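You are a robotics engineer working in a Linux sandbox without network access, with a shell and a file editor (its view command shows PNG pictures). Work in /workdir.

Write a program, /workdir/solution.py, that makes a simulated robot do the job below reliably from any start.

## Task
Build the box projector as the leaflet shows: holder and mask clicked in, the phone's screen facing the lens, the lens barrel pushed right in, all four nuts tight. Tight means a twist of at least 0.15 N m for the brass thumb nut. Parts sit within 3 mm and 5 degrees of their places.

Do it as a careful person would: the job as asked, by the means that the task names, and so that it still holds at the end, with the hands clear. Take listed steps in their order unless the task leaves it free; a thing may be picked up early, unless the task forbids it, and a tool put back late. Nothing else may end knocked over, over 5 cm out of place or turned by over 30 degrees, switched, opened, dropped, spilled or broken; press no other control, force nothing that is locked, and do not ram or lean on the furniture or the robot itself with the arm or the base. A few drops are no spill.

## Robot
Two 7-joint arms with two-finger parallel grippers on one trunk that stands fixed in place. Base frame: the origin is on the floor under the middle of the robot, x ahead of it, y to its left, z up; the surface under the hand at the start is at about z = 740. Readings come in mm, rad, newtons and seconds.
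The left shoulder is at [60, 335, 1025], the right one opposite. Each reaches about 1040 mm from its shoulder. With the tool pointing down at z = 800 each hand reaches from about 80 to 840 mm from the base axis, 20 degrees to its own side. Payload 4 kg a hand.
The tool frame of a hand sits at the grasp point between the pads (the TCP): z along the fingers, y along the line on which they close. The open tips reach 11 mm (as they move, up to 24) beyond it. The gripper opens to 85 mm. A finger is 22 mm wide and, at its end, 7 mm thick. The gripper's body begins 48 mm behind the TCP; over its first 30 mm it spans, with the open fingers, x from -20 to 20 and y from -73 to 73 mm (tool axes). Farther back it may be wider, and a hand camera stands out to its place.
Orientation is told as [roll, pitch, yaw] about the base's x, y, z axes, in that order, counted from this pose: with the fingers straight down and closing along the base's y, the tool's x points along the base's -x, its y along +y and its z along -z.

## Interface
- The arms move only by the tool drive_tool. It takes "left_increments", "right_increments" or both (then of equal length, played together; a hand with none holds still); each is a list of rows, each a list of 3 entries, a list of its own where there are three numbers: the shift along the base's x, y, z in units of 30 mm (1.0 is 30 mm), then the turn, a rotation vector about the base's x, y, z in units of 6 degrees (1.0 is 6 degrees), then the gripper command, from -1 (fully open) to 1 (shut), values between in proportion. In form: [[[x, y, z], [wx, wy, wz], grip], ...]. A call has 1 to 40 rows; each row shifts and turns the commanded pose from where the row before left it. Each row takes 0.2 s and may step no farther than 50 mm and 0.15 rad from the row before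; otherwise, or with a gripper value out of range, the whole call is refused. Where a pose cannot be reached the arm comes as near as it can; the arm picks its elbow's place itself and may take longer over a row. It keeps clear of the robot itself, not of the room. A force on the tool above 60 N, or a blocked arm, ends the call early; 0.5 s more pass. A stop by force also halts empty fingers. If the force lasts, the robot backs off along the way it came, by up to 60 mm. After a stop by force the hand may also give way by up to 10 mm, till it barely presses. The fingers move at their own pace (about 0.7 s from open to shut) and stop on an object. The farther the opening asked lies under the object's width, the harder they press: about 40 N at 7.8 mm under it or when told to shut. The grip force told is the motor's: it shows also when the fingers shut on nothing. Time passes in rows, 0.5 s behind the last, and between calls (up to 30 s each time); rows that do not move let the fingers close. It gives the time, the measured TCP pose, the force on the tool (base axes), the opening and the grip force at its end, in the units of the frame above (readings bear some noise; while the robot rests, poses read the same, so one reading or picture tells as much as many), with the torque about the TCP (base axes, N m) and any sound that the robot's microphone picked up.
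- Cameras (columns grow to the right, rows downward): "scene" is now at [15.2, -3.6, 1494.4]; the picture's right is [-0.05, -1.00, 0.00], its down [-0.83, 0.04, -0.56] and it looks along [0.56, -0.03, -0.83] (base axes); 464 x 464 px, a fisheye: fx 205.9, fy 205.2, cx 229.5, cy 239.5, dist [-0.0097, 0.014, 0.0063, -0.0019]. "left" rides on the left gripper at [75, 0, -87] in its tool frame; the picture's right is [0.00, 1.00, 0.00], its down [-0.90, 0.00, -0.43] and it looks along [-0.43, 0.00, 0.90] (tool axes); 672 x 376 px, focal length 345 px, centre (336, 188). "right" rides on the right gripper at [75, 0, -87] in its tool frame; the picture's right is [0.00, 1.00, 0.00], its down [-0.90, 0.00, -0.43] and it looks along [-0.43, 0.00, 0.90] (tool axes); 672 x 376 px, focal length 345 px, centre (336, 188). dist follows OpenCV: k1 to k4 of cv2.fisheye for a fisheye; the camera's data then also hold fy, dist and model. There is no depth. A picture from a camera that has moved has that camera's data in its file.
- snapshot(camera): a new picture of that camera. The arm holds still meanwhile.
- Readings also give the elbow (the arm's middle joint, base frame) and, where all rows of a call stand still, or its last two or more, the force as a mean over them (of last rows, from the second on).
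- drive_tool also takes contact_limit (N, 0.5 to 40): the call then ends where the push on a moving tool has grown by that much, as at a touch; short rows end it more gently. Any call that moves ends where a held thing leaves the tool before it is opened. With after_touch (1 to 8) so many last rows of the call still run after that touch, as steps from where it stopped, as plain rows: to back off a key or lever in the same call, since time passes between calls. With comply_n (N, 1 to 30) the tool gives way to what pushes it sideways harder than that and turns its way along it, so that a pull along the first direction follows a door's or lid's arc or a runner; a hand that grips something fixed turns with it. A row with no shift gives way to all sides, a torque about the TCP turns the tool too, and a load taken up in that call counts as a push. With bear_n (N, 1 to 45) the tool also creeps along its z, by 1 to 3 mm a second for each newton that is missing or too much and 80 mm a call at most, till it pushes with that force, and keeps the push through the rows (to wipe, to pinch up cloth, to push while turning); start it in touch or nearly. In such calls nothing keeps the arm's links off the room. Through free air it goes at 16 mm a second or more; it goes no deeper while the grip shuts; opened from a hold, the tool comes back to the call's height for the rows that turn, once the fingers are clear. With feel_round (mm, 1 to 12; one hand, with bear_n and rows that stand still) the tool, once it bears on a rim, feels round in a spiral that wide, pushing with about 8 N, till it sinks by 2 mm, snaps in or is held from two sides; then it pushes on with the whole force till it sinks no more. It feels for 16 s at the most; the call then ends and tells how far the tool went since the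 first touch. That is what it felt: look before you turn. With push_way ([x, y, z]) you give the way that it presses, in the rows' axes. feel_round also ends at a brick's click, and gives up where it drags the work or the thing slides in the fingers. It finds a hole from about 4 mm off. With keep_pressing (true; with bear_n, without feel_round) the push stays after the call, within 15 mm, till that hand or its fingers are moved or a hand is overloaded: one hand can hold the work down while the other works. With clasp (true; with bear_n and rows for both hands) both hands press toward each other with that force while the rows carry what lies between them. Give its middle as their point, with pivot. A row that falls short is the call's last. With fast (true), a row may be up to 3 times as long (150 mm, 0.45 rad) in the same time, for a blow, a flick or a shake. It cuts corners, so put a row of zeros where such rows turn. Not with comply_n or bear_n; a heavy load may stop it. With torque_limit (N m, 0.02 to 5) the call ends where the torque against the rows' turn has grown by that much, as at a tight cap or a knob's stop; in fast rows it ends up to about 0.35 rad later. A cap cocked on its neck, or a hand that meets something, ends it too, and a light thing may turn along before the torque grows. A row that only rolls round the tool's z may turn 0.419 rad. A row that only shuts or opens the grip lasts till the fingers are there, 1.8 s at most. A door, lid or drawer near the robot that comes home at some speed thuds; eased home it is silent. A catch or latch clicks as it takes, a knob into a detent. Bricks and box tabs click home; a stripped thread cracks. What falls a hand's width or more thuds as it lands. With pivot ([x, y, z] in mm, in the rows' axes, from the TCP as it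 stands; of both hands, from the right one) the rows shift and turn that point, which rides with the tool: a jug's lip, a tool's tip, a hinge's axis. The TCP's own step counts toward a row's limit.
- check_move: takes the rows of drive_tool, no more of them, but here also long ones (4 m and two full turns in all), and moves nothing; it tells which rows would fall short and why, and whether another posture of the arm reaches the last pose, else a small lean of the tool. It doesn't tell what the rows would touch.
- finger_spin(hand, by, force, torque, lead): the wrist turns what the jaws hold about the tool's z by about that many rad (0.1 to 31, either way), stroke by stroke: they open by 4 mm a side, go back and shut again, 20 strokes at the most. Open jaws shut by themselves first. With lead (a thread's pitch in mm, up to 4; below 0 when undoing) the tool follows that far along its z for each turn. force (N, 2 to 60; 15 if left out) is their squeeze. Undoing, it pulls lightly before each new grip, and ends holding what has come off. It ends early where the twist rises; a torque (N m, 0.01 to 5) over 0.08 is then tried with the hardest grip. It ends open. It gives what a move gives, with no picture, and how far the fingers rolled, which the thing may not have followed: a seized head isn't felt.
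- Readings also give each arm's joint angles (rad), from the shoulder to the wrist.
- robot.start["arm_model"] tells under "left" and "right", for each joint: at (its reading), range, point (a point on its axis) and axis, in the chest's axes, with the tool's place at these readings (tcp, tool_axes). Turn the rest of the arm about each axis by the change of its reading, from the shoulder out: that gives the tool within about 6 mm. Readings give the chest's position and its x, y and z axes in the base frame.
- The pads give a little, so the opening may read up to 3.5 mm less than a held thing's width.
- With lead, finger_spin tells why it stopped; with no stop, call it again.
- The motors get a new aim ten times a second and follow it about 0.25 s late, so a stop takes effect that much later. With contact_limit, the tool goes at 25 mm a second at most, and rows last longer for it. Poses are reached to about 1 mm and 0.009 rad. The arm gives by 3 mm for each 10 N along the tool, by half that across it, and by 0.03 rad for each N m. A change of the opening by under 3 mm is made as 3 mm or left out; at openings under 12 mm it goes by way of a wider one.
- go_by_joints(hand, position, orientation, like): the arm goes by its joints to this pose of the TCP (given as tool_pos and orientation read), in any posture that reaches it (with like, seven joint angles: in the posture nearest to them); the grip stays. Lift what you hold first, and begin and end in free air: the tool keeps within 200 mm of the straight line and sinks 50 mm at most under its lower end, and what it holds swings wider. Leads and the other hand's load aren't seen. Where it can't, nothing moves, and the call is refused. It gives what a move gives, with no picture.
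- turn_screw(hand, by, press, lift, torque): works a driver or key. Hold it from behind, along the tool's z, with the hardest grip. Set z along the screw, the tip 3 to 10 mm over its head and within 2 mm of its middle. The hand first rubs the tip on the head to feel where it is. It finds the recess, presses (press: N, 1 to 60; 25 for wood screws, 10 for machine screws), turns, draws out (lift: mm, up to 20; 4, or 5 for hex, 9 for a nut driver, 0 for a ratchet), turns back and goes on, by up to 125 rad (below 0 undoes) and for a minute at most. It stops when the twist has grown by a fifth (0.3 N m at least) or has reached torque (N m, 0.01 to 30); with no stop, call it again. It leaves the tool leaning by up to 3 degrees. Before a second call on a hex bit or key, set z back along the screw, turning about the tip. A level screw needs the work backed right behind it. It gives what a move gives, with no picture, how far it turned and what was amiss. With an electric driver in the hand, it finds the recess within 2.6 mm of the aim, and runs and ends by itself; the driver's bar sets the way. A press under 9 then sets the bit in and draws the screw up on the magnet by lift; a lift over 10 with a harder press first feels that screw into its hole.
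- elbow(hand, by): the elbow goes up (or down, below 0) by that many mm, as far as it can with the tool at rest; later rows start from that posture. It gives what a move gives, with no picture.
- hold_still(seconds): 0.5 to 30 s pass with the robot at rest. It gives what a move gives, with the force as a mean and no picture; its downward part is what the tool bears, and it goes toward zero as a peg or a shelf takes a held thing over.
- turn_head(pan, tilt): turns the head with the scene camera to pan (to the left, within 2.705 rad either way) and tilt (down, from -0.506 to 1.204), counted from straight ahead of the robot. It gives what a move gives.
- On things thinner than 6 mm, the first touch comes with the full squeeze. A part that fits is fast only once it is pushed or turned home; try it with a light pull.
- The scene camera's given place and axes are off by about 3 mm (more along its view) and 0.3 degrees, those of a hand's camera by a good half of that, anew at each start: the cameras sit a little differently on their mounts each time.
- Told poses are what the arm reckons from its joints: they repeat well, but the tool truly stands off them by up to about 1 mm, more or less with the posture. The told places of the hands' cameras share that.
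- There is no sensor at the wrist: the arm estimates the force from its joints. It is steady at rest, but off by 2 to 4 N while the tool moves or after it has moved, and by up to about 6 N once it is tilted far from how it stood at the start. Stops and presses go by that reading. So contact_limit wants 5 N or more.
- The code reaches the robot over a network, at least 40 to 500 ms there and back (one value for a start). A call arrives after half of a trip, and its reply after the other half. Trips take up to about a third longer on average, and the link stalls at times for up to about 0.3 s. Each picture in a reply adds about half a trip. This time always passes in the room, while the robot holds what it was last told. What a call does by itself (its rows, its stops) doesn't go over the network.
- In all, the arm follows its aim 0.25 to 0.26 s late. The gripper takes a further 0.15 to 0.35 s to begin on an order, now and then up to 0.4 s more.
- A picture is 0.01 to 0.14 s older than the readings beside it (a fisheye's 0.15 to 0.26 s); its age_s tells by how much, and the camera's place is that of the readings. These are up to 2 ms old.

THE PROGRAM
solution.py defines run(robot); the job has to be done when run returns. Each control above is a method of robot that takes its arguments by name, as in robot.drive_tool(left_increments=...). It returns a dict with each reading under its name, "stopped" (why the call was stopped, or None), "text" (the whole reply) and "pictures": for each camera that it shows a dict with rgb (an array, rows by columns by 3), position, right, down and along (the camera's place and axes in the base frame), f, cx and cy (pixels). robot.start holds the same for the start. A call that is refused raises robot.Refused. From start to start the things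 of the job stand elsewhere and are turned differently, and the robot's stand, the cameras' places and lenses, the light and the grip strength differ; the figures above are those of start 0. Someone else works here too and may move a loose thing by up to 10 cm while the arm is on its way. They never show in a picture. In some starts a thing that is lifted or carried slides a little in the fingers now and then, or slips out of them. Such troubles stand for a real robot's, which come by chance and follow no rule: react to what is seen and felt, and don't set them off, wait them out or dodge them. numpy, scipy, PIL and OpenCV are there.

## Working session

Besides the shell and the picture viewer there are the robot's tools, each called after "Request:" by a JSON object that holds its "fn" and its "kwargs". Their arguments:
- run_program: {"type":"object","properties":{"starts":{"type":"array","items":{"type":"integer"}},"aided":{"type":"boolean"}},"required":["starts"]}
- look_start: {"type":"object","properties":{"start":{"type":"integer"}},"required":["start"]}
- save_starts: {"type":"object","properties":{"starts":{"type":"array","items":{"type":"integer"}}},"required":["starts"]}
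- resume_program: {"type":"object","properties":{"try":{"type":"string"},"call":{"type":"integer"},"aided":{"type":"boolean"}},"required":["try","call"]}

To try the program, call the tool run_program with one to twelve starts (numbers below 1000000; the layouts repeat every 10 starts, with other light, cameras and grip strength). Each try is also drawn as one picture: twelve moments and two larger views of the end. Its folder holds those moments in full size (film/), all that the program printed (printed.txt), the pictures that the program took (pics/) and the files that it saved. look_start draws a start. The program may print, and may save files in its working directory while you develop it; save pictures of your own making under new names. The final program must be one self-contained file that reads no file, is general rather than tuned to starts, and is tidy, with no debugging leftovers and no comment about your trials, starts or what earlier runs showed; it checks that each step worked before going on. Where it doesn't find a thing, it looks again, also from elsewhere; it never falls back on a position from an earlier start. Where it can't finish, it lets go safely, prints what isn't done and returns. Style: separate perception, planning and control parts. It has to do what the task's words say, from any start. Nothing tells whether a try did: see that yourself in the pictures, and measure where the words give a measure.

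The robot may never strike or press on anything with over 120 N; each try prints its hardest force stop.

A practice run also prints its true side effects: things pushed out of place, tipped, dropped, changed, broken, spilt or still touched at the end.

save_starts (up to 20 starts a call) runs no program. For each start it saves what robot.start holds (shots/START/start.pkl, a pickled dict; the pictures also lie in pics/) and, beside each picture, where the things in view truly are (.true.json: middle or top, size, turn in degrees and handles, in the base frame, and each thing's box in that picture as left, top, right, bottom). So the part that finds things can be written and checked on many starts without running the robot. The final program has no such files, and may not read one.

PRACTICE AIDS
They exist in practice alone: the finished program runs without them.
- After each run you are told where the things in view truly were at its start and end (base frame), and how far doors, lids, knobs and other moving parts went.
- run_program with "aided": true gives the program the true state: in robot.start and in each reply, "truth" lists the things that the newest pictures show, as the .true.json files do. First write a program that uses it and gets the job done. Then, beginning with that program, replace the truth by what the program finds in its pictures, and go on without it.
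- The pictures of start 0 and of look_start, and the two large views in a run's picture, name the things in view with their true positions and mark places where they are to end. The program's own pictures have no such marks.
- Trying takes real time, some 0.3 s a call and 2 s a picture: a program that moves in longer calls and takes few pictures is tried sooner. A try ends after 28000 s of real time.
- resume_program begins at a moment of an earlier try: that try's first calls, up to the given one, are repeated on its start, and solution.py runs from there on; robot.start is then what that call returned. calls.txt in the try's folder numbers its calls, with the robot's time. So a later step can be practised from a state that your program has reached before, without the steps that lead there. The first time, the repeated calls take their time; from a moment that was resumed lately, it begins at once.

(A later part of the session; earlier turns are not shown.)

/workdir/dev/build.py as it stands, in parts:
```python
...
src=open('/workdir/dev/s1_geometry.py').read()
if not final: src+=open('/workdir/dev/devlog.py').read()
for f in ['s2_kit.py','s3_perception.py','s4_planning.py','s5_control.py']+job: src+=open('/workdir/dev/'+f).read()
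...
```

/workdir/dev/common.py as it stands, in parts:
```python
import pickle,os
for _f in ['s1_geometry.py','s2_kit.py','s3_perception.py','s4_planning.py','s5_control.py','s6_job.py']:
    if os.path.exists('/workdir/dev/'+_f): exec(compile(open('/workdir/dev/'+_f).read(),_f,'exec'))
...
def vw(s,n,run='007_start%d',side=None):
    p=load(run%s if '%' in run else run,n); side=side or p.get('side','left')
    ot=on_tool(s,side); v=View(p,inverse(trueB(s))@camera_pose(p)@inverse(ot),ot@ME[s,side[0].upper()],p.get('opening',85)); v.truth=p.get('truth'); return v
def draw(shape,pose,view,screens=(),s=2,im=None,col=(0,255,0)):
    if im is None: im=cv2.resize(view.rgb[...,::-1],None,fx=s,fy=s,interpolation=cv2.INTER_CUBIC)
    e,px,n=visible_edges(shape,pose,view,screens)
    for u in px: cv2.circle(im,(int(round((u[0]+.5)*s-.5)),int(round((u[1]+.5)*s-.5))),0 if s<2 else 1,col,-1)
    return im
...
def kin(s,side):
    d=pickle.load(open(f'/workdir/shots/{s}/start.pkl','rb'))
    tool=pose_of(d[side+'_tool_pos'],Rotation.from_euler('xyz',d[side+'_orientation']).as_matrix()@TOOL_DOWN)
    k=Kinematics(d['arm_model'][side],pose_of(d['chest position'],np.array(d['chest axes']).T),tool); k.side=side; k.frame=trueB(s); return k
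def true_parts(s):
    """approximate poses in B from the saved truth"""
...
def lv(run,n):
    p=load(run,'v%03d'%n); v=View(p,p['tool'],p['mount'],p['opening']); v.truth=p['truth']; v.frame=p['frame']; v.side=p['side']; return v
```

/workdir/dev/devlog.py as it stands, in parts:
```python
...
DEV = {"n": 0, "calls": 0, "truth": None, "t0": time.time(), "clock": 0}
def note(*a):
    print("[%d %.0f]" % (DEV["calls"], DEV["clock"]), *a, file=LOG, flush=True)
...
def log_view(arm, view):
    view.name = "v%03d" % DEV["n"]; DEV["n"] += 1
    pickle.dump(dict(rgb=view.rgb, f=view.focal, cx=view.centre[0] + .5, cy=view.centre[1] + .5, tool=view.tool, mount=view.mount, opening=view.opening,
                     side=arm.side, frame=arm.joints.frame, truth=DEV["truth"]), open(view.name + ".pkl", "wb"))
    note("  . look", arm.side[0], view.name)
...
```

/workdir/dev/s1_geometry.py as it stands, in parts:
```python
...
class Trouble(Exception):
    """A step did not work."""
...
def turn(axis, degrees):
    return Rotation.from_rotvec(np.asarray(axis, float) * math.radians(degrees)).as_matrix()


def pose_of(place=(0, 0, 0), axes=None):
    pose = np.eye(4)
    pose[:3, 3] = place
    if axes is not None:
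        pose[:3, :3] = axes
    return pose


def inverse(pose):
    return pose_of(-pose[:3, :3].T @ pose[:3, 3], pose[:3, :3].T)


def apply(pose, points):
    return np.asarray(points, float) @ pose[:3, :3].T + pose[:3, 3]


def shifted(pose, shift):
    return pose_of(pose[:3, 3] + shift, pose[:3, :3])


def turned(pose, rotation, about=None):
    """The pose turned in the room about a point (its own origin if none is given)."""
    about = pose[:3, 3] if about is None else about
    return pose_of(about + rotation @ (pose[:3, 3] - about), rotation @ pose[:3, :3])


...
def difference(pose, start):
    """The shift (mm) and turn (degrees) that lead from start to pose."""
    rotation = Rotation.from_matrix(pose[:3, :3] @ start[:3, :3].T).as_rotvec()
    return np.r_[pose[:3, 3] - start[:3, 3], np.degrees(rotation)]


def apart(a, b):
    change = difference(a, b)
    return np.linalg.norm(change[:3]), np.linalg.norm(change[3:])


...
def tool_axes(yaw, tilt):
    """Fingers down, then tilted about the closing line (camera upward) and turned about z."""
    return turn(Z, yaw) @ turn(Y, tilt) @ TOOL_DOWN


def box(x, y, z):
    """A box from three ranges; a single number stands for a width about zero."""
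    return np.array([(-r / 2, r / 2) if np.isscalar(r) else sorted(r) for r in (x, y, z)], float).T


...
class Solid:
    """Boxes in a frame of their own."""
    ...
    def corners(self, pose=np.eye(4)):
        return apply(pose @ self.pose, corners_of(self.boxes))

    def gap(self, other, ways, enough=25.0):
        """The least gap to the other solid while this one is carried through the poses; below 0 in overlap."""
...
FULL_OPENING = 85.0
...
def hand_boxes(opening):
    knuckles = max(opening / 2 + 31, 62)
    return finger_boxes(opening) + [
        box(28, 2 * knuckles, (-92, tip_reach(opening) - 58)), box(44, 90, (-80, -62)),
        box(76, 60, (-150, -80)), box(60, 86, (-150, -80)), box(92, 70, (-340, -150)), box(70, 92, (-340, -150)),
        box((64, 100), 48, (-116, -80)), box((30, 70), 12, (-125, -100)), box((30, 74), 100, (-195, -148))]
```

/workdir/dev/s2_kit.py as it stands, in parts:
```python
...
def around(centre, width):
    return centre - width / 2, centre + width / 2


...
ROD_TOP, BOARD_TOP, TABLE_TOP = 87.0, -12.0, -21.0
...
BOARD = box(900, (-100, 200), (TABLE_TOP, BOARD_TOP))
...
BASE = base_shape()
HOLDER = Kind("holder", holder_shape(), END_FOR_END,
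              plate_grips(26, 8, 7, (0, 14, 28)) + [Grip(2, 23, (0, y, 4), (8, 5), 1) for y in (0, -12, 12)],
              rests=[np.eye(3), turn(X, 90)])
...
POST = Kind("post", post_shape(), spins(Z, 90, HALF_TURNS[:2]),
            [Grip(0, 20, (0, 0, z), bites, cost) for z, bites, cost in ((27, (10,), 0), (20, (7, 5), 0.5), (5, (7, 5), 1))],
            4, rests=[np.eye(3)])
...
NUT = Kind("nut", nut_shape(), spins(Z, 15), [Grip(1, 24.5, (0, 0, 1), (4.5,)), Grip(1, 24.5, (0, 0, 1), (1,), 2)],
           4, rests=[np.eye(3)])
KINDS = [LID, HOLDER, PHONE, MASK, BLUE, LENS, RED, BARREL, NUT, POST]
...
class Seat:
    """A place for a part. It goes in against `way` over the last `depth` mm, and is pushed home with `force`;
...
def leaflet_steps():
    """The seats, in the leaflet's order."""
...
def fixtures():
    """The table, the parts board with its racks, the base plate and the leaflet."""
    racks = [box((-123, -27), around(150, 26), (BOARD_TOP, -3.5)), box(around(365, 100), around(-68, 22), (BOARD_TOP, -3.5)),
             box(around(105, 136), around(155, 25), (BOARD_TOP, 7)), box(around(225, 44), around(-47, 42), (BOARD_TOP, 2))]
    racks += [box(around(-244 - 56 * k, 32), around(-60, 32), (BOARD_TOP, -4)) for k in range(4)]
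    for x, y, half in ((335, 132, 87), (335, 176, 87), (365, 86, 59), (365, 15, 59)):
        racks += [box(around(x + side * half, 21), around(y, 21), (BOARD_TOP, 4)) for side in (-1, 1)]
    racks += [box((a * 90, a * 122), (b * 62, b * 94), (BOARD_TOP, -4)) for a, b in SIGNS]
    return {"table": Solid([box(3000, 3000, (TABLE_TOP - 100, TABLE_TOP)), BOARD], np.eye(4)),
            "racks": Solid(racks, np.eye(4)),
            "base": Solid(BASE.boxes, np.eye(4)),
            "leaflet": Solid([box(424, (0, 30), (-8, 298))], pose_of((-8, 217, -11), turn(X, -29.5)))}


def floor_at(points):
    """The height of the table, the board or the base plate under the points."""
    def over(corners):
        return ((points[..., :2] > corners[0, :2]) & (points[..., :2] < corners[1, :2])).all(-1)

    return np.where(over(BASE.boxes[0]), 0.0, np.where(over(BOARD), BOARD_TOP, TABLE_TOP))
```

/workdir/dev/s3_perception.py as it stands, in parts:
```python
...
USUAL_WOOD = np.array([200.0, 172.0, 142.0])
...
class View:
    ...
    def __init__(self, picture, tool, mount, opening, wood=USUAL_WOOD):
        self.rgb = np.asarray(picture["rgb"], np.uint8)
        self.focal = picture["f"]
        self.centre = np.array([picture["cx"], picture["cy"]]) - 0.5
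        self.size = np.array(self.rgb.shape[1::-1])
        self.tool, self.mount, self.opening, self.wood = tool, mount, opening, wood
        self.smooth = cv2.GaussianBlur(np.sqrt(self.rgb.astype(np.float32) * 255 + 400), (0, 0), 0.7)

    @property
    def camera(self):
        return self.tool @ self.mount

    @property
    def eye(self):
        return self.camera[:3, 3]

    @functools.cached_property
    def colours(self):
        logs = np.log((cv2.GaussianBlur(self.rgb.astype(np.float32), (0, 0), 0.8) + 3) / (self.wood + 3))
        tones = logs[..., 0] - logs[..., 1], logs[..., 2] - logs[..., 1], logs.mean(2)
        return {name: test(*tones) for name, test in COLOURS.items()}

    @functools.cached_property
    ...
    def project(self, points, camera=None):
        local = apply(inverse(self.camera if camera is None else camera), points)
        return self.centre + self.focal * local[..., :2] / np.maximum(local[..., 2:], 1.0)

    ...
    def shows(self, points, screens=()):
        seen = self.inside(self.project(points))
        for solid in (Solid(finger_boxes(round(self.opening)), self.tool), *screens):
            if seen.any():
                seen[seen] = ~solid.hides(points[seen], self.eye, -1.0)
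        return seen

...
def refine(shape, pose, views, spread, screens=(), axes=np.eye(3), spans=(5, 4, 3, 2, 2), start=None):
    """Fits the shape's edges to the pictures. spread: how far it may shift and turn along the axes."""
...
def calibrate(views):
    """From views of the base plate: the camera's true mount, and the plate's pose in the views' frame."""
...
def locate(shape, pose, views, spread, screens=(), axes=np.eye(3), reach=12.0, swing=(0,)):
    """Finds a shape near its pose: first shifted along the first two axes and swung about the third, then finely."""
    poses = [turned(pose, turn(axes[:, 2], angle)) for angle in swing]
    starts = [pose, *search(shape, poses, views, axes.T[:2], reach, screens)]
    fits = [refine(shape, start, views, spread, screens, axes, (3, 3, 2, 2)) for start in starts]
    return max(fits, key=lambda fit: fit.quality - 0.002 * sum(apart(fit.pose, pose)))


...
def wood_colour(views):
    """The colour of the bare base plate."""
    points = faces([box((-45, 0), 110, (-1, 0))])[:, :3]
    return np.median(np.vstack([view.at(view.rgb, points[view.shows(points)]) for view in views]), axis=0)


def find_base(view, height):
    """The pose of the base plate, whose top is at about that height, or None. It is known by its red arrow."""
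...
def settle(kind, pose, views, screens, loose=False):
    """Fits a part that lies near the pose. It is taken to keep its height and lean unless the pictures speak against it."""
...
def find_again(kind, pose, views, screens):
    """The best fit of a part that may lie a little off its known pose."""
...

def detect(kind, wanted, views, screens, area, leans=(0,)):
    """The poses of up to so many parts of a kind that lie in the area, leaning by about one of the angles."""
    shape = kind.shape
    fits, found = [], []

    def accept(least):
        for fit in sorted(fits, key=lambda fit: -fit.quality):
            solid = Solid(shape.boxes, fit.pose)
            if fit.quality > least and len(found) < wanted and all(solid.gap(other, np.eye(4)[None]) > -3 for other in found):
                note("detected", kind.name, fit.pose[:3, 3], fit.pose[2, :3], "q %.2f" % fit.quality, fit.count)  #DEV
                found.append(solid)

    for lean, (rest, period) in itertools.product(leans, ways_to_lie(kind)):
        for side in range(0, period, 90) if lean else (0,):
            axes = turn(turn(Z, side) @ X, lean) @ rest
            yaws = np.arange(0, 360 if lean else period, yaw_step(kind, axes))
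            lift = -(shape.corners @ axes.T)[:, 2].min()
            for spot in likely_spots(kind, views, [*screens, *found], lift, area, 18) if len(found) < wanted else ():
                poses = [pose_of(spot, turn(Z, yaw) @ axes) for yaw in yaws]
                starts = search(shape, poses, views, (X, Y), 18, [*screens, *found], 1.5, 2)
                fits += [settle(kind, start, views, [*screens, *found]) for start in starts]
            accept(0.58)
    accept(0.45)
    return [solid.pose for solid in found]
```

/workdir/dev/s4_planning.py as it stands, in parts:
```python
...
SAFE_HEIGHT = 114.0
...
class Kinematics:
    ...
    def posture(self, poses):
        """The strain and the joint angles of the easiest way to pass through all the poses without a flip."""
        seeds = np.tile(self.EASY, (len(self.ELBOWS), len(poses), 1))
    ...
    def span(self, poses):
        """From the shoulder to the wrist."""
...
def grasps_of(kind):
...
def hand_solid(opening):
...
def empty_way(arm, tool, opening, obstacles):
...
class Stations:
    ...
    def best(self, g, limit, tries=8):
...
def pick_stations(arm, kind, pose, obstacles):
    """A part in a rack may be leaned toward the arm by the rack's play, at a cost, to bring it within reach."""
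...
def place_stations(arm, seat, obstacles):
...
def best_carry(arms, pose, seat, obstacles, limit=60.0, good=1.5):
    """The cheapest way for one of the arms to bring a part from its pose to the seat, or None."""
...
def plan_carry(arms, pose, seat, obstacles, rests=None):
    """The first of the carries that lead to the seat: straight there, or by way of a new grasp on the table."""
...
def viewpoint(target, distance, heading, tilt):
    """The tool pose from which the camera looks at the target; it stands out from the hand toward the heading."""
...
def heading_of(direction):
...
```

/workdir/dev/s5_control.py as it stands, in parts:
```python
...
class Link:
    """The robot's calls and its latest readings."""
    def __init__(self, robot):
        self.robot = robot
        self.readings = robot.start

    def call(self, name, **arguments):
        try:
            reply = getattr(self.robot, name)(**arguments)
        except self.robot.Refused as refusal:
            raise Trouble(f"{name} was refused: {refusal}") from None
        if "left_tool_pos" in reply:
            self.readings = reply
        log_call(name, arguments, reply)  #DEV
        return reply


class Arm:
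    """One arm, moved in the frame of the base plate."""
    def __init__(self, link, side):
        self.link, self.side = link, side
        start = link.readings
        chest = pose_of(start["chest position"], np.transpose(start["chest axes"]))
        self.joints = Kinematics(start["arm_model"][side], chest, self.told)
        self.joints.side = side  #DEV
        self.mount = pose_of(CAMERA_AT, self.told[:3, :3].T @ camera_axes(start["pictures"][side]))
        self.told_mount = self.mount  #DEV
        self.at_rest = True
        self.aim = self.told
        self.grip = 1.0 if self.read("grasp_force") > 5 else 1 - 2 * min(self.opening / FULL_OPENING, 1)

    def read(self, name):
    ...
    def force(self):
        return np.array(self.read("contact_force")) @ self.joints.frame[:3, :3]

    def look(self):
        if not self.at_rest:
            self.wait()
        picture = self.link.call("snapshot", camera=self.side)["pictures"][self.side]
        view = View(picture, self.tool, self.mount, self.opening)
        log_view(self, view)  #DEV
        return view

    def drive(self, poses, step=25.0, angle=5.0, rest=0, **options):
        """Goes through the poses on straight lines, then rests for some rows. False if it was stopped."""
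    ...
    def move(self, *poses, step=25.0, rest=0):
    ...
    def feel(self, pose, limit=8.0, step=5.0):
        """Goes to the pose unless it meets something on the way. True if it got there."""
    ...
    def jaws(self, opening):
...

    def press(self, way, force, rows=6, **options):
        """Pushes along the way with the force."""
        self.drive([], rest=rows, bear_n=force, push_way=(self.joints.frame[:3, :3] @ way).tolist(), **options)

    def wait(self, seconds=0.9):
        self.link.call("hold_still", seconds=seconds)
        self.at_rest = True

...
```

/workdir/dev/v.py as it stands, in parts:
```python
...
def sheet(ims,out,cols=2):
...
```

```bash
cd /workdir/dev; python - <<'E'
s=open('s5_control.py').read()
s=s.replace('''        self.readings = robot.start
''','''        self.readings = robot.start
        self.clicks = 0
''')
s=s.replace('''            self.readings = reply
''','''            self.readings = reply
        self.clicks += any("heard" in line and ("snap" in line or "click" in line) for line in reply["text"].splitlines())
''')
s=s.replace('''        self.at_rest = True
        self.aim = self.told
        self.grip = 1.0 if self.read("grasp_force") > 5 else 1 - 2 * min(self.opening / FULL_OPENING, 1)
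''','''        self.wood = USUAL_WOOD
        self.at_rest = True
        self.take_stock()

    def take_stock(self):
        """Further moves count from where the hand and its fingers are."""
        self.aim = self.told
        self.grip = 1.0 if self.read("grasp_force") > 5 else 1 - 2 * min(self.opening / FULL_OPENING, 1)
''')
s=s.replace('''    @property
    def aimed(self):
        return inverse(self.joints.frame) @ self.aim

''','')
s=s.replace('''    @property
    def force(self):
        return np.array(self.read("contact_force")) @ self.joints.frame[:3, :3]
''','''    @property
    def hand(self):
        return hand_solid(round(self.opening))

    def holds(self, width):
        return max(width - 4.5, width / 2) < self.opening < width + 3
''')
s=s.replace("self.mount, self.opening)","self.mount, self.opening, self.wood)")
i=s.index("    def press("); j=s.index("    def wait(")
s=s[:i]+'''    def spin(self, torque):
        """Screws on with the fingers. Returns how far they rolled, and whether the torque was reached."""
        self.at_rest = False
        reply = self.link.call("finger_spin", hand=self.side, by=31, force=15, torque=torque, lead=1.0)
        self.aim, self.grip = self.told, 1 - 2 * self.opening / FULL_OPENING
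        return reply.get("fingers rolled", 0.0), "torque asked for" in str(reply["stopped"])

'''+s[j:]
open('s5_control.py','w').write(s)
E
cat > s6_job.py <<'E'


@dataclass(eq=False)
class Part:
    kind: Kind
    pose: np.ndarray
    seated: bool = False

    @property
    def solid(self):
        return Solid(self.kind.shape.boxes, self.pose)


class Workplace:
    """The two arms, what they know of the table, and how they look it over."""

    BASE_HEIGHT = 761.0
    TABLE = box((-620, 620), (-380, 215), 0)

    def __init__(self, robot):
        self.link = Link(robot)
        self.arms = self.left, self.right = [Arm(self.link, side) for side in ("left", "right")]
        self.fixtures = fixtures()
        self.parts = []
        for arm in self.arms:
            arm.joints.partner = [Solid(hand_boxes(FULL_OPENING), self.waiting_pose(self.other(arm)))]

    def other(self, arm):
        return self.right if arm is self.left else self.left

    def waiting_pose(self, arm):
        """Off to the arm's own side, with the camera on the box."""
        return viewpoint(60 * Z, 390, heading_of((-330 if arm is self.left else 330, -110)), -38)

    def solids(self, without=None):
        return [*self.fixtures, *(part.solid for part in self.parts if part is not without)]

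    def travel(self, arm, poses, load=(), without=None):
        """Through free air, high enough to pass over things that are not known yet."""
        other = self.other(arm)
        unknown = Solid([box(3000, 3000, (TABLE_TOP, 75))], np.eye(4))
        arm.travel(poses, [arm.hand, *load], [*self.solids(without), unknown, Solid(other.hand.boxes, other.tool)])

    def rise(self, arm):
        """Takes an empty hand out to free air."""
        if arm.hand.corners(arm.tool)[:, 2].min() < SAFE_HEIGHT - 5:
            way = empty_way(arm.joints, arm.tool, round(arm.opening), self.solids())[1]
            if not way:
                clear = shifted(arm.tool, -30 * arm.tool[:3, 2])
                way = [arm.tool, clear, shifted(clear, max(SAFE_HEIGHT - arm.hand.corners(clear)[:, 2].min(), 0) * Z)]
            arm.drive(way[1:], 12)

    def park(self, arm):
        if apart(arm.tool, self.waiting_pose(arm))[0] > 10:
            self.rise(arm)
            arm.jaws(FULL_OPENING)
            self.travel(arm, [self.waiting_pose(arm)])

    def tour(self, arm, poses):
        """Views from those of the poses that the arm can get to."""
        self.park(self.other(arm))
        self.rise(arm)
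        if arm.opening < FULL_OPENING - 3:
            arm.jaws(FULL_OPENING)
        views = []
        for pose in poses:
            try:
                self.travel(arm, [pose])
            except Trouble as trouble:
                note("view skipped", pose[:3, 3], trouble)  #DEV
                continue
            views.append(arm.look())
        return views

    def base_sightings(self):
        for arm in self.arms:
            yield arm.look()
        for arm, x, y in ((self.left, 560, 100), (self.left, 420, 250), (self.right, 560, -150), (self.right, 420, -300)):
            arm.travel([viewpoint((x, y, self.BASE_HEIGHT), 430, 180, 0)], [], [])
            yield arm.look()

    def get_bearings(self):
        """Finds the base plate, and measures each arm and its camera against it. Returns the views taken."""
        sightings = (find_base(view, self.BASE_HEIGHT) for view in self.base_sightings())
        base = next((pose for pose in sightings if pose is not None), None)
        if base is None:
            raise Trouble("the base plate is not found")
        for arm in self.arms:
            arm.joints.frame = pose_of(base[:3, 3], turn(Z, heading_of(base[:3, 0])))
        taken = []
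        for arm, flank in ((self.left, 0), (self.right, 180)):
            stations = ((300, 270, 0), (280, flank, 25), (290, 90, 45), (260, 90, 15), (300, 270, 15))
            views = self.tour(arm, [viewpoint(np.zeros(3), *station) for station in stations])
            arm.mount, plate = calibrate(views)
            note("calibrated", arm.side, difference(arm.mount, arm.told_mount), difference(plate, np.eye(4)))  #DEV
            arm.joints.frame = arm.joints.frame @ plate
            for view in views:
                view.mount, view.tool = arm.mount, inverse(plate) @ view.tool
            arm.wood = wood_colour(views)
            for view in views:
                view.wood = arm.wood
            taken += views
        return taken

    def anchor(self, arm, view, screens):
        """Takes the arm's small errors in this posture, and any shift of the base plate, out of its frame."""
        fit = refine(BASE, np.eye(4), [view], (1.5, 1.5, 0.7, 0.05, 0.05, 0.2), screens, spans=(5, 3, 2, 2))
        note("  anchor", arm.side, difference(fit.pose, np.eye(4)), "q %.2f" % fit.quality, fit.count)  #DEV
        if fit.quality > 0.5 and fit.count > 20:
            view.tool = inverse(fit.pose) @ view.tool
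            arm.joints.frame = arm.joints.frame @ fit.pose

    def look_at_box(self, arm, part, hold=None):
        """Views of a part at the box from the working hand and from the waiting one, and what may hide it."""
        other = self.other(arm)
        views = [arm.look(), other.look()]
        if hold is not None:
            part.pose = arm.tool @ inverse(hold)
        screens = self.solids(part)
        self.anchor(arm, views[0], [*screens, part.solid])
        self.anchor(other, views[1], [*screens, part.solid, Solid(arm.hand.boxes, arm.tool)])
        views[1].blocked.append(Solid(arm.hand.boxes, arm.tool))
        return views, screens

    def missing(self, kind):
        return kind.count - sum(part.kind is kind for part in self.parts)

    def rounds(self, near):
        """Ever wider rounds of views, each with the area to be searched."""
        def overhead(arm, places):
            return self.tour(arm, [viewpoint((x, y, 0), 350, 90, 25) for x, y in places])

        if near is not None:
            x, y = np.clip(near[:2], (-400, -200), (400, 60))
            arm = self.left if x < 0 else self.right
            views = overhead(arm, [(x - 90, y - 70), (x + 90, y - 70), (x + 90, y + 30), (x - 90, y + 30)])
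            views += self.tour(arm, [viewpoint((x, y, 0), 320, 270, 0)])
            yield views, box(around(x, 480), (y - 240, min(y + 240, self.TABLE[1, 1])), 0)
        views = overhead(self.right, [(150, 100), (350, 100), (350, -100), (150, -130)])
        views += overhead(self.left, [(-120, 90), (-260, 60), (-400, 90), (-420, -130), (-270, -170), (-120, -130)])
        yield views, self.TABLE
        views = overhead(self.left, [(0, -40), (0, -240), (-250, -260), (-500, -220), (-520, 0), (-330, -30)])
        views += overhead(self.right, [(250, -250), (480, -220), (500, 20), (250, 0)])
        yield views, self.TABLE

    def take_inventory(self, views, area, leans=(0,)):
        """Drops loose parts that are no longer where they were, and looks for the missing ones."""
        for part in [part for part in self.parts if not part.seated]:
            fit = find_again(part.kind, part.pose, views, self.solids(part))
            if fit.count > 150 and fit.quality < 0.3:
                note("gone", part.kind.name, part.pose[:3, 3], fit.quality, fit.count)  #DEV
                self.parts.remove(part)
        for kind in KINDS:
            for rack in kind.racks if self.missing(kind) else ():
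                others = [Solid(k.shape.boxes, pose) for k in KINDS for pose in k.racks if pose is not rack and self.missing(k)]
                fits = [settle(kind, pose, views, self.solids() + others) for pose in (rack, turned(rack, turn(Z, 180)))]
                fit = max(fits, key=lambda fit: fit.quality + 0.1 * (fit is fits[0]))
                note("rack", kind.name, [round(f.quality, 2) for f in fits], fit.count, difference(fit.pose, rack))  #DEV
                if fit.quality > 0.35 and all(apart(part.pose, rack)[0] > 10 for part in self.parts) and self.missing(kind):
                    self.parts.append(Part(kind, fit.pose))
        for kind in KINDS:
            self.parts += [Part(kind, pose) for pose in detect(kind, self.missing(kind), views, self.solids(), area, leans)]

    def survey(self, near=None, views=()):
        """Looks for the missing parts, first near a place if one is given."""
        views = list(views)
        for more, area in self.rounds(near):
            views += more
            for leans in ((0,), (20, 45)):
                self.take_inventory(views, area, leans)
                if not any(map(self.missing, KINDS)):
                    return
        raise Trouble("not found: " + ", ".join(kind.name for kind in KINDS if self.missing(kind)))


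class Handling:
    """One part in one hand, from the grasp to the release."""

    TRIALS = np.array([(0, 0), (0, 0), (1.3, 0), (-1.3, 0), (0, 1.3), (0, -1.3), (1.5, 1.5), (-1.5, -1.5), (1.5, -1.5), (-1.5, 1.5)])

    def __init__(self, workplace, part, carry):
        self.workplace, self.part, self.kind = workplace, part, part.kind
        self.arm = next(arm for arm in workplace.arms if arm.joints is carry.arm)
        self.grasp, self.pick, self.place, self.seat = carry.grasp, carry.pick, carry.place, carry.seat
        self.hold = carry.grasp.hold
        self.held = False

    @property
    def pose(self):
        return self.arm.tool @ inverse(self.hold)

    @property
    def height(self):
        """How far the part is from home, along the way in."""
        return (self.pose - self.place.pose)[:3, 3] @ self.seat.way

    def tool_at(self, height, offset=(0, 0)):
        way = self.seat.way
        return shifted(self.place.pose, height * way + offset[0] * np.cross(Y, way) + offset[1] * Y) @ self.hold

    def check_grip(self):
        if not self.arm.holds(self.grasp.width):
            raise Trouble(f"the {self.kind.name} is not in the fingers")

    def take(self):
        """Looks at the part twice on the way down, grasps it and lifts it into free air."""
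        workplace, arm, part, pick = self.workplace, self.arm, self.part, self.pick
        workplace.park(workplace.other(arm))
        workplace.rise(arm)
        arm.jaws(pick.opening)
        workplace.travel(arm, pick.empty[::-1] + pick.laden[1:])
        tool, clear, _ = pick.empty
        planned, correction, views = part.pose, np.eye(4), []
        for share in (1.0, 0.4):
            if not arm.drive([correction @ shifted(tool, share * (clear - tool)[:3, 3])], 12, contact_limit=10):
                raise Trouble(f"the hand met something over the {self.kind.name}")
            views.append(arm.look())
            fit = find_again(self.kind, part.pose, views, workplace.solids(part))
            note("approach", self.kind.name, difference(fit.pose, planned), "q %.2f" % fit.quality, fit.count, truth_error(self.kind, fit.pose, arm))  #DEV
            if fit.quality < 0.4 and (fit.count > 40 or share < 1):
                workplace.parts.remove(part)
                raise Trouble(f"the {self.kind.name} is no longer in its place")
            part.pose, correction = fit.pose, fit.pose @ inverse(planned)
            if apart(fit.pose, planned)[0] > 6 or apart(fit.pose, planned)[1] > 6:
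                raise Trouble(f"the {self.kind.name} lies otherwise than it seemed")
        arm.aim = arm.told
        if not arm.feel(correction @ tool):
            raise Trouble(f"the hand met something at the {self.kind.name}")
        arm.jaws(0)
        self.held = True
        self.check_grip()
        self.hold = inverse(correction @ pick.pose) @ arm.tool
        if not arm.drive([correction @ pick.laden[1]], 8, contact_limit=20):
            raise Trouble(f"the {self.kind.name} does not come free")
        arm.move(correction @ pick.laden[2])
        self.check_grip()

    def bring(self):
        """Carries the part to the free air over its seat."""
        load = [Solid(self.kind.shape.boxes, inverse(self.hold))]
        self.workplace.travel(self.arm, self.place.laden[::-1] + self.place.empty[1:], load, self.part)
        self.check_grip()

    def sight(self):
        """Measures how the part sits in the hand."""
        self.check_grip()
        views, screens = self.workplace.look_at_box(self.arm, self.part, self.hold)
        fit = find_in_hand(self.kind, self.pose, self.arm.tool, views, screens)
        note("sight", self.kind.name, "slid", difference(fit.pose, self.pose), "off", difference(fit.pose, self.place.pose), "q %.2f" % fit.quality, fit.count, truth_error(self.kind, fit.pose, self.arm))  #DEV
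        if fit.quality < 0.35:
            raise Trouble(f"the {self.kind.name} is not seen in the hand")
        self.part.pose, self.hold = fit.pose, inverse(fit.pose) @ self.arm.tool

    def in_line(self):
        change = difference(self.pose, self.place.pose)
        return np.linalg.norm(np.cross(change[:3], self.seat.way)) < 3.2 and np.linalg.norm(change[3:]) < 3

    def line_up(self, offset):
        """Brings the part just over the mouth of its seat."""
        for height in (self.seat.depth + 12, self.seat.depth + 4):
            self.sight()
            self.arm.aim = self.arm.told
            self.arm.feel(self.tool_at(height, offset), 10)
        self.sight()
        self.arm.aim = self.arm.told
        self.arm.move(self.tool_at(self.seat.depth + 2, offset), step=5)

    def slide(self, height, offset, limit, step):
        self.arm.feel(self.tool_at(height, offset), limit, step)
        note("  slide to", height, "at", difference(self.pose, self.place.pose), "F", self.arm.read("contact_force"))  #DEV
        self.check_grip()
        return self.height < height + 2.2

    def push_home(self, offset):
        """Pushes with the seat's force, and again beside and harder while the part stands proud."""
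        seat, link = self.seat, self.workplace.link
        clicks = link.clicks
        for trial, beside in enumerate(self.TRIALS[1:6]):
            force = seat.force * (1.3 if trial else 1.0)
            self.slide(seat.thread - 3 - 0.6 * force, offset + 0.6 * beside, force, 1.5)
            self.arm.aim = self.arm.told
            self.sight()
            if link.clicks > clicks:
                return True
            if self.in_line() and self.height < seat.thread + 1.6 and (trial > 0 or not seat.clicks):
                return True
            if not self.in_line():
                break
            self.arm.feel(self.tool_at(self.height + 2), 10)
        return False

    def insert(self):
        depth = self.seat.depth
        for offset in self.TRIALS:
            self.line_up(offset)
            entered = self.seat.thread > 0 or self.slide(max(depth - 5, 3.5), offset, 10, 1.5)
            if entered and depth > 20:
                self.sight()
                entered = self.in_line() and self.height < depth - 2 and self.slide(7, offset, 10, 5)
            if entered and self.push_home(offset):
                return
            if not self.arm.feel(shifted(self.arm.tool, max(depth + 12 - self.height, 6) * self.seat.way), 15):
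                raise Trouble(f"the {self.kind.name} is stuck")
        raise Trouble(f"the {self.kind.name} does not go in")

    def set_down(self):
        self.arm.feel(self.tool_at(10), 10)
        self.arm.feel(self.tool_at(-8), 6, 1.5)
        if self.height > 4:
            raise Trouble(f"the {self.kind.name} met something on its way down")

    def tighten(self):
        """Spins a nut down until it twice withstands the torque, the second time without turning."""
        arm, was_tight = self.arm, False
        self.held = False
        for _ in range(8):
            rolled, tight = arm.spin(0.3)
            views, screens = self.workplace.look_at_box(arm, self.part)
            fit = locate(self.kind.shape, self.part.pose, views[:1], (2, 2, 3, 1, 1, 0.1), screens, reach=4)
            change = difference(fit.pose, self.place.pose)
            note("spun", rolled, tight, change, "q %.2f" % fit.quality, "tool", arm.tool[:3, 3], truth_error(self.kind, fit.pose, arm))  #DEV
            if fit.quality < 0.35 or np.linalg.norm(change[:2]) > 3.5:
                raise Trouble("the nut is off its rod")
            self.part.pose = shifted(self.place.pose, np.clip(change[2], 0, self.seat.thread) * Z)
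            if tight and was_tight and rolled < 1.5:
                return
            was_tight = tight
            upright = tool_axes(heading_of(-arm.tool[:3, 0]), 0)
            arm.aim = arm.told
            arm.move(pose_of((self.part.pose @ self.grasp.hold)[:3, 3], upright), step=5)
        raise Trouble("the nut does not get tight")

    def release(self):
        """Opens, and draws the hand back to where it can see the part."""
        arm = self.arm
        if self.held:
            self.part.pose = self.pose
            arm.jaws(self.place.opening)
            self.held = False
        tool, clear, _ = self.place.empty
        arm.move(shifted(arm.tool, (clear - tool)[:3, 3]), step=12)

    def is_home(self):
        views, screens = self.workplace.look_at_box(self.arm, self.part)
        fit = locate(self.kind.shape, self.place.pose, views, (1.5, 1.5, 1.5, 1.5, 1.5, 1.5), screens, reach=4)
        shift, angle = apart(fit.pose, self.place.pose)
        note("HOME", self.kind.name, difference(fit.pose, self.place.pose), "q %.2f" % fit.quality, fit.count, truth_error(self.kind, self.place.pose, self.arm))  #DEV
        self.part.pose = fit.pose
        return fit.quality > 0.3 and shift < 3 and angle < 4.5

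    def put_back(self):
        """After a trouble: returns a part that is still in the hand to where it was taken from."""
        arm = self.arm
        load = Solid(self.kind.shape.boxes, inverse(self.hold))
        if apart(self.pose, self.pick.pose)[0] > 10:
            if self.seat.way @ Z < 0.5 and self.height < self.seat.depth + 10:
                arm.feel(shifted(arm.tool, (self.seat.depth + 14 - self.height) * self.seat.way), 15)
            arm.feel(shifted(arm.tool, max(SAFE_HEIGHT - load.corners(arm.tool)[:, 2].min(), 0) * Z), 20)
            self.place, self.seat = self.pick, Seat(self.kind, self.pick.pose)
            self.bring()
            self.set_down()
        self.place = self.pick
        self.release()


class Builder:
    """Goes through the leaflet, and deals with what goes wrong."""

    ATTEMPTS = 9

    def __init__(self, robot):
        self.workplace = Workplace(robot)
        self.left_to_do = leaflet_steps()

    def choose(self, seat):
        """A loose part for the seat, and the first carry on its way there."""
        workplace = self.workplace
        arms = [arm.joints for arm in workplace.arms]
        loose = [part for part in workplace.parts if part.kind is seat.kind and not part.seated]
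        options = [(part, best_carry(arms, part.pose, seat, workplace.solids(part))) for part in loose]
        options = [option for option in options if option[1] is not None]
        if options:
            return min(options, key=lambda option: option[1].cost)
        for part in loose:
            carry = plan_carry(arms, part.pose, seat, workplace.solids(part))
            if carry is not None:
                return part, carry
        for part in loose:
            workplace.parts.remove(part)
        raise Trouble(f"no way to bring a {seat.kind.name} to its place")

    def carry_out(self, handling, seat):
        part = handling.part
        handling.take()
        handling.bring()
        if handling.seat is not seat:
            handling.set_down()
            handling.release()
            return False
        handling.arm.feel(handling.place.laden[1], 10)
        handling.insert()
        if seat.thread:
            handling.tighten()
        handling.release()
        part.seated = handling.is_home()
        return part.seated

    def recover(self, handling):
        """Frees the hand safely. Returns the place near which the part is to be looked for."""
        arm, part, parts = handling.arm, handling.part, self.workplace.parts
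        arm.wait()
        arm.aim = arm.told
        if handling.held and arm.holds(handling.grasp.width):
            handling.put_back()
        elif handling.held:
            parts.remove(part)
            part.pose = handling.pose
            arm.jaws(max(handling.pick.opening, arm.opening + 8))
        self.workplace.rise(arm)
        return part.pose[:3, 3]

    def fill(self, seat):
        near = None
        for _ in range(self.ATTEMPTS):
            handling = None
            try:
                if self.workplace.missing(seat.kind):
                    self.workplace.survey(near)
                handling = Handling(self.workplace, *self.choose(seat))
                note("CARRY", seat.kind.name, handling.arm.side, handling.part.pose[:3, 3], "->", handling.seat.pose[:3, 3])  #DEV
                if self.carry_out(handling, seat):
                    return
            except Trouble as trouble:
                note("TROUBLE", trouble)  #DEV
                print(f"Trying again: {trouble}.")
                near = self.recover(handling) if handling else None
        raise Trouble(f"the {seat.kind.name} could not be fitted")

    def build(self):
        self.workplace.survey(views=self.workplace.get_bearings())
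        while self.left_to_do:
            self.fill(self.left_to_do[0])
            self.left_to_do.pop(0)

    def clear_hands(self):
        for arm in self.workplace.arms:
            try:
                self.workplace.park(arm)
            except Trouble as trouble:
                print(f"The {arm.side} hand stays where it is: {trouble}.")


def run(robot):
    builder = Builder(robot)
    try:
        builder.build()
        print("The projector is built.")
    except Trouble as trouble:
        print(f"Stopped: {trouble}. Not done: {', '.join(seat.kind.name for seat in builder.left_to_do)}.")
    builder.clear_hands()
    note("END real", time.time() - DEV["t0"])  #DEV
E
python - <<'E'
s=open('/workdir/dev/s3_perception.py').read()
s=s.replace('''        self.smooth = cv2''','''        self.blocked = []
        self.smooth = cv2''',1)
s=s.replace("self.tool), *screens):","self.tool), *self.blocked, *screens):")
s=s.replace('''def detect(kind''','''def find_in_hand(kind, pose, tool, views, screens):
    """The fit of a held part, which may have slid and swung between the pads."""
    axes, fits = tool[:3, [2, 0, 1]], []
    step = min(math.degrees(3.0 / np.linalg.norm(kind.shape.corners, axis=1).max()), 8)
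    for reach, swing in ((8, 4), (24, 40)):
        angles = np.arange(-math.ceil(swing / step), math.ceil(swing / step) + 1) * step
        fits.append(locate(kind.shape, pose, views, (3, 3, 0.6, 0.5, 0.5, 3), screens, axes, reach, angles))
        if fits[-1].quality > 0.66:
            break
    return max(fits, key=lambda fit: fit.quality + 0.05 * (fit is fits[0]))


def detect(kind''')
open('/workdir/dev/s3_perception.py','w').write(s)
s=open('/workdir/dev/s2_kit.py').read()
i=s.index('    return {"table"'); j=s.index('\n\n\ndef floor_at')
s=s[:i]+'''    table = [box(3000, 3000, (TABLE_TOP - 100, TABLE_TOP)), BOARD]
    leaflet = Solid([box(424, (0, 30), (-8, 298))], pose_of((-8, 217, -11), turn(X, -29.5)))
    return [*(Solid(boxes, np.eye(4)) for boxes in (table, racks, BASE.boxes)), leaflet]'''+s[j:]
open('/workdir/dev/s2_kit.py','w').write(s)
s=open('/workdir/dev/devlog.py').read()
s+='''WORDS = {"holder": "holder", "phone": "phone", "mask": "mask", "post": "post", "blue panel": "blue", "plain red panel": "plain", "lens panel": "lens panel", "lens barrel": "barrel", "lid": "lid", "nut": "nut"}
def truth_error(kind, pose, arm):
    ts = [t for t in DEV["truth"] or [] if WORDS[kind.name] in t["name"] and (kind.name != "phone" or "holder" not in t["name"])]
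    if not ts: return ""
    base = [t for t in DEV["truth"] if t["name"] == "projector base"]
    if base: DEV["base"] = pose_of((*base[0]["centre"][:2], 761), turn(Z, -90))
    cs = [apply(inverse(DEV.get("base", arm.joints.frame)), t["centre"]) - pose[:3, 3] for t in ts]
    k = int(np.argmin(np.linalg.norm(cs, axis=1)))
    return "TRUE-fit %s yaw %s tilt %s" % (cs[k].round(1), ts[k]["yaw"], ts[k]["tilt"])
'''
s=s.replace("side=arm.side, frame","wood=view.wood, side=arm.side, frame")
open('/workdir/dev/devlog.py','w').write(s)
E
sed -i "s/v=View(p,p\['tool'\],p\['mount'\],p\['opening'\]);/v=View(p,p['tool'],p['mount'],p['opening'],p.get('wood',USUAL_WOOD));/" common.py
sed -i '1a note=lambda *a:None' common.py
python - <<'E'
import pickle
import sys; sys.path.insert(0,'/workdir/dev')
from v import load
print(sorted({t['name'] for n in ('Ls0','Rs0','Rs1') for t in load('007_start0',n)['truth']}))
E
cat > t_plan.py <<'E'
from common import *
import time,sys
K={k.name:k for k in KINDS}
for s in map(int,sys.argv[1:]):
    arms=[kin(s,'left'),kin(s,'right')]
    for a,x in zip(arms,(330,-330)): a.partner=[Solid(hand_boxes(85),viewpoint(60*Z,390,heading_of((x,-110)),-38))]
    parts=[[K[k],p,False] for k,p in pickle.load(open('found%d.pkl'%s,'rb'))]
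    tp=true_parts(s)
    for p in parts:
        if p[0] in (NUT,POST) and 0.05<abs(p[1][2,2])<.999: p[1]=min((q for k,q in tp if k is p[0]),key=lambda q:apart(q,p[1])[0])
    fx=fixtures()
    print('== layout',s)
    for seat in leaflet_steps():
        for it in range(4):
            t0=time.time()
            loose=[p for p in parts if p[0] is seat.kind and not p[2]]
            obs=lambda me: fx+[Solid(p[0].shape.boxes,p[1]) for p in parts if p is not me]
            cs=[(best_carry(arms,p[1],seat,obs(p)),p) for p in loose]; cs=[c for c in cs if c[0]]
            if not cs:
                for p in loose:
                    c=plan_carry(arms,p[1],seat,obs(p))
                    if c: cs=[(c,p)]; break
            if not cs: print('\n',seat.kind.name,'NO PLAN',loose[0][1][:3,3],time.time()-t0); pickle.dump([(k.name,p,d) for k,p,d in parts],open('/tmp/noplan%d.pkl'%s,'wb')); loose[0][1]=seat.pose; loose[0][2]=True; break
            c,p=min(cs,key=lambda c:c[0].cost)
            print('%s %s %.0f%s'%(seat.kind.name[:5],c.arm.side[0],c.cost,'' if c.seat is seat else ' VIA'),end=', ')
            p[1]=c.place.pose
            if c.seat is seat: p[2]=True; break
    print()
E
(OMP_NUM_THREADS=1 python t_plan.py 0 1 2 3 4 > /tmp/d0 2>&1 & OMP_NUM_THREADS=1 python t_plan.py 5 6 7 8 9 > /tmp/d1 2>&1; wait); cat /tmp/d0 /tmp/d1
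```

```text
['black light mask', 'brass thumb nut', 'grooved corner post', 'lens barrel', 'long blue panel', 'plain red panel', 'projector lid', 'projector parts board', 'red lens panel', 'teal phone holder', 'white phone']
== layout 0
holde l 1, phone l 5, mask r 1, post r 1, post l 1, post l 1, post l 15 VIA, post l 1, blue  r 2, blue  r 2, lens  r 1, plain r 2, lens  r 5, lid l 1, nut l 5, nut l 3, nut l 5, nut l 10 VIA, nut l 3, 
== layout 1
holde l 6, phone l 8, mask r 2, post l 1, post l 1, post l 1, post l 1, blue  r 8, blue  r 11, lens  r 1, plain r 7, lens  r 5, lid l 1, nut l 5, nut l 3, nut l 4, nut l 5, 
== layout 2
holde l 3, phone r 2, mask r 1, post l 3, post l 1, post l 1, post l 25 VIA, post l 1, blue  r 2, blue  r 2, lens  r 1, plain r 1, lens  r 5, lid l 1, nut r 3, nut l 3, nut l 3, nut l 3, 
== layout 3
holde l 5, phone l 10, mask r 1, post l 1, post l 1, post l 1, post l 1, blue  r 7, blue  r 10, lens  r 1, plain r 4, lens  r 5, lid l 2, 
 nut NO PLAN [-177.78  -19.97   -5.77] 173.92536115646362
nut l 3, nut l 3, nut l 4, 
== layout 4
holde l 5, phone l 5, mask r 1, post l 1, post l 1, post r 1, post l 18 VIA, post l 1, blue  r 3, blue  r 3, lens  r 1, plain r 2, lens  r 5, lid l 1, nut l 5, nut l 3, nut l 4, nut r 20 VIA, nut l 3, 
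== layout 5

 holder NO PLAN [-146.08  169.03    5.16] 0.9316267967224121
phone l 6, mask r 2, post l 1, post l 1, post l 1, post l 1, blue  r 8, blue  r 10, lens  r 1, plain r 7, lens  r 5, lid l 1, nut l 4, nut l 3, nut l 3, nut l 9 VIA, nut l 3, 
== layout 6
holde l 8, phone r 14, mask r 1, post r 1, post l 1, post l 1, post l 17 VIA, post l 1, blue  r 5, blue  r 14, lens  r 1, plain r 2, lens  r 5, lid l 1, nut r 4, nut l 3, nut l 4, nut l 4, 
== layout 7
holde l 6, phone l 10, mask r 1, post l 2, post l 1, post l 1, post l 17 VIA, post l 1, blue  r 5, blue  r 9, lens  r 1, plain r 3, lens  r 5, lid l 1, nut l 6 VIA, nut r 6, nut l 3, nut l 3, nut l 3, 
== layout 8

 holder NO PLAN [-108.5   191.58    1.14] 0.23570704460144043
phone l 7, mask r 2, post l 1, post l 1, post l 1, post l 17 VIA, post l 1, blue  r 8, blue  r 10, lens  r 1, plain r 7, lens  r 5, lid l 1, nut l 5, nut l 3, nut l 3, nut l 3, 
== layout 9
holde l 2, phone r 3, mask r 1, post r 2, post l 1, post l 1, post l 1, blue  r 2, blue  r 3, lens  r 1, plain r 1, lens  r 5, lid l 1, nut l 6 VIA, nut r 3, nut l 3, nut l 3, nut l 3, 
```

```bash
cd /workdir/dev; cat > t_np.py <<'E'
from common import *
import sys,collections
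K={k.name:k for k in KINDS}
for s,si in ((5,0),(8,0),(3,13)):
    arms=[kin(s,'left'),kin(s,'right')]
    parts=[(K[k],p,d) for k,p,d in pickle.load(open('/tmp/noplan%d.pkl'%s,'rb'))]
    seat=leaflet_steps()[si]; me=[p for p in parts if p[0] is seat.kind and not p[2]][0]
    obs=fixtures()+[Solid(p[0].shape.boxes,p[1]) for p in parts if p is not me]
    print('==',s,me[1][:3,3],me[1][:3,:3].round(2).tolist())
    print('part gaps',[round(float(Solid(seat.kind.shape.boxes,np.eye(4)).gap(o,me[1][None])),1) for o in obs[:4]])
    for a in arms:
        for nm,st in (('pick',pick_stations(a,seat.kind,me[1],obs)),('place',place_stations(a,seat,obs))):
            gs=np.argsort(st.rough.min(1))[:60]
            print(a.side,nm,'rough',st.rough.min(),np.isfinite(st.rough).sum(),'best',min(st.best(g,60).cost for g in gs))
        if si==13:
            for yaw in range(0,360,60):
                t=seat.pose@pose_of(axes=turn(Z,yaw))@grasps_of(NUT)[0].hold
                print(yaw,a.span(t).round(),a.span(shifted(t,20*Z)).round(),a.posture(t[None])[0],a.posture(np.array([t,shifted(t,20*Z)])))
E
python t_np.py
```

```text
== 5 [-146.08  169.03    5.16] [[0.05, -1.0, 0.01], [1.0, 0.05, 0.08], [-0.08, 0.0, 1.0]]
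part gaps [1.2, -3.2, 25.0, 25.0]
left pick rough inf 0 best inf
left place rough 0.0 172 best 0.24138372330298408
right pick rough inf 0 best inf
right place rough 1.2150089282835923 52 best 5.356517924057835
== 8 [-108.5   191.58    1.14] [[0.0, -0.99, -0.12], [0.01, -0.12, 0.99], [-1.0, -0.01, 0.01]]
part gaps [-0.2, 13.5, 25.0, 3.3]
left pick rough 5.146074516233714 48 best inf
left place rough 0.0 172 best 0.24169527647850786
right pick rough inf 0 best inf
right place rough 1.202869120875166 52 best 5.323633459533374
== 3 [-177.78  -19.97   -5.77] [[1.0, 0.0, -0.0], [-0.0, 1.0, 0.0], [0.0, -0.0, 1.0]]
part gaps [-0.8, 25.0, 25.0, 25.0]
left pick rough 2.2425620247172974e-06 1620 best 0.6911602264718283
left place rough 2.968591908292733 96 best inf
0 720.0 725.0 1.0521803861634211 (np.float64(1.184228414681248), array([[ 0.44,  1.17, -0.2 ,  0.45,  0.18,  1.53, -2.1 ],
       [ 0.44,  1.17, -0.2 ,  0.39,  0.18,  1.59, -2.09]]))
60 720.0 725.0 5.34271733142278 (np.float64(6.699142840186917), array([[ 0.31,  1.34, -1.4 ,  0.43,  1.32,  1.71,  2.93],
       [ 0.33,  1.31, -1.4 ,  0.37,  1.32,  1.75,  2.96]]))
120 720.0 725.0 0.9092166055325136 (np.float64(1.1014547427242363), array([[ 0.37,  1.21, -0.6 ,  0.44,  0.55,  1.56,  2.  ],
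       [ 0.39,  1.2 , -0.6 ,  0.38,  0.55,  1.62,  2.02]]))
180 720.0 725.0 0.46771299747326184 (np.float64(0.6315346322880275), array([[ 0.37,  1.21, -0.6 ,  0.44,  0.55,  1.56,  0.95],
       [ 0.39,  1.2 , -0.6 ,  0.38,  0.55,  1.62,  0.97]]))
240 720.0 725.0 0.33607017533479544 (np.float64(0.4906013352214438), array([[ 0.37,  1.21, -0.6 ,  0.44,  0.55,  1.56, -0.09],
       [ 0.39,  1.2 , -0.6 ,  0.38,  0.55,  1.62, -0.07]]))
300 720.0 725.0 0.5296318740642861 (np.float64(0.6786548515245443), array([[ 0.37,  1.21, -0.6 ,  0.44,  0.55,  1.56, -1.14],
       [ 0.39,  1.2 , -0.6 ,  0.38,  0.55,  1.62, -1.12]]))
right pick rough 1.4370606504413728 496 best inf
right place rough 3.5088716938369453 96 best inf
0 726.0 730.0 0.751083132603333 (np.float64(1.4935841004408177), array([[ 0.46,  1.2 , -0.2 ,  0.37,  0.19,  1.57,  1.03],
       [ 0.47,  1.21, -0.2 ,  0.3 ,  0.19,  1.64,  1.04]]))
60 726.0 730.0 1.2170113461582202 (np.float64(1.9854383410226486), array([[ 0.46,  1.2 , -0.2 ,  0.37,  0.19,  1.57,  2.08],
       [ 0.47,  1.21, -0.2 ,  0.3 ,  0.19,  1.64,  2.09]]))
120 726.0 730.0 6.4415419349034195 (np.float64(inf), array([[ 0.37,  1.29, -1.  ,  0.36,  0.94,  1.65,  2.99],
       [ 0.4 ,  1.28, -1.  ,  0.28,  0.95,  1.71,  3.03]]))
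180 726.0 730.0 1.3022838786188242 (np.float64(1.9919422589131748), array([[ 0.46,  1.2 , -0.2 ,  0.37,  0.19,  1.57, -2.11],
       [ 0.47,  1.21, -0.2 ,  0.3 ,  0.19,  1.64, -2.1 ]]))
240 726.0 730.0 0.8047865326891205 (np.float64(1.4968360593861425), array([[ 0.46,  1.2 , -0.2 ,  0.37,  0.19,  1.57, -1.06],
       [ 0.47,  1.21, -0.2 ,  0.3 ,  0.19,  1.64, -1.05]]))
300 726.0 730.0 0.6141417324180862 (np.float64(1.3307166732286246), array([[ 0.46,  1.2 , -0.2 ,  0.37,  0.19,  1.57, -0.01],
       [ 0.47,  1.21, -0.2 ,  0.3 ,  0.19,  1.64, -0.01]]))
```

```bash
cd /workdir/dev; cat > t_x.py <<'E'
from common import *
ims=[]
for s in (5,8):
    p=[p for k,p in pickle.load(open('found%d.pkl'%s,'rb')) if k=='holder'][0]
    print([t for t in vw(s,'Ls3').truth if 'holder' in t['name'] or 'leafl' in t['name']])
    for n in ('Ls2','Ls3','Lc0'):
        v=vw(s,n); im=draw(HOLDER.shape,p,v,s=3); c=(v.project(p[:3,3])*3).astype(int); x0,y0=np.clip(c-(220,170),0,(2016-440,1128-340)); ims.append(im[y0:y0+340,x0:x0+440])
sheet(ims,'a.png',3)
E
python t_x.py
```

```text
[{'name': 'teal phone holder', 'centre': [781.0, 303.0, 765.0], 'size': [26.0, 96.0, 31.0], 'yaw': -3.0, 'tilt': 5, 'foot_top_z': [748.0, 782.0]}]
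[{'name': 'teal phone holder', 'centre': [804.0, 264.0, 762.0], 'size': [26.0, 96.0, 31.0], 'yaw': -169.0, 'tilt': 90, 'foot_top_z': [749.0, 775.0]}]
```

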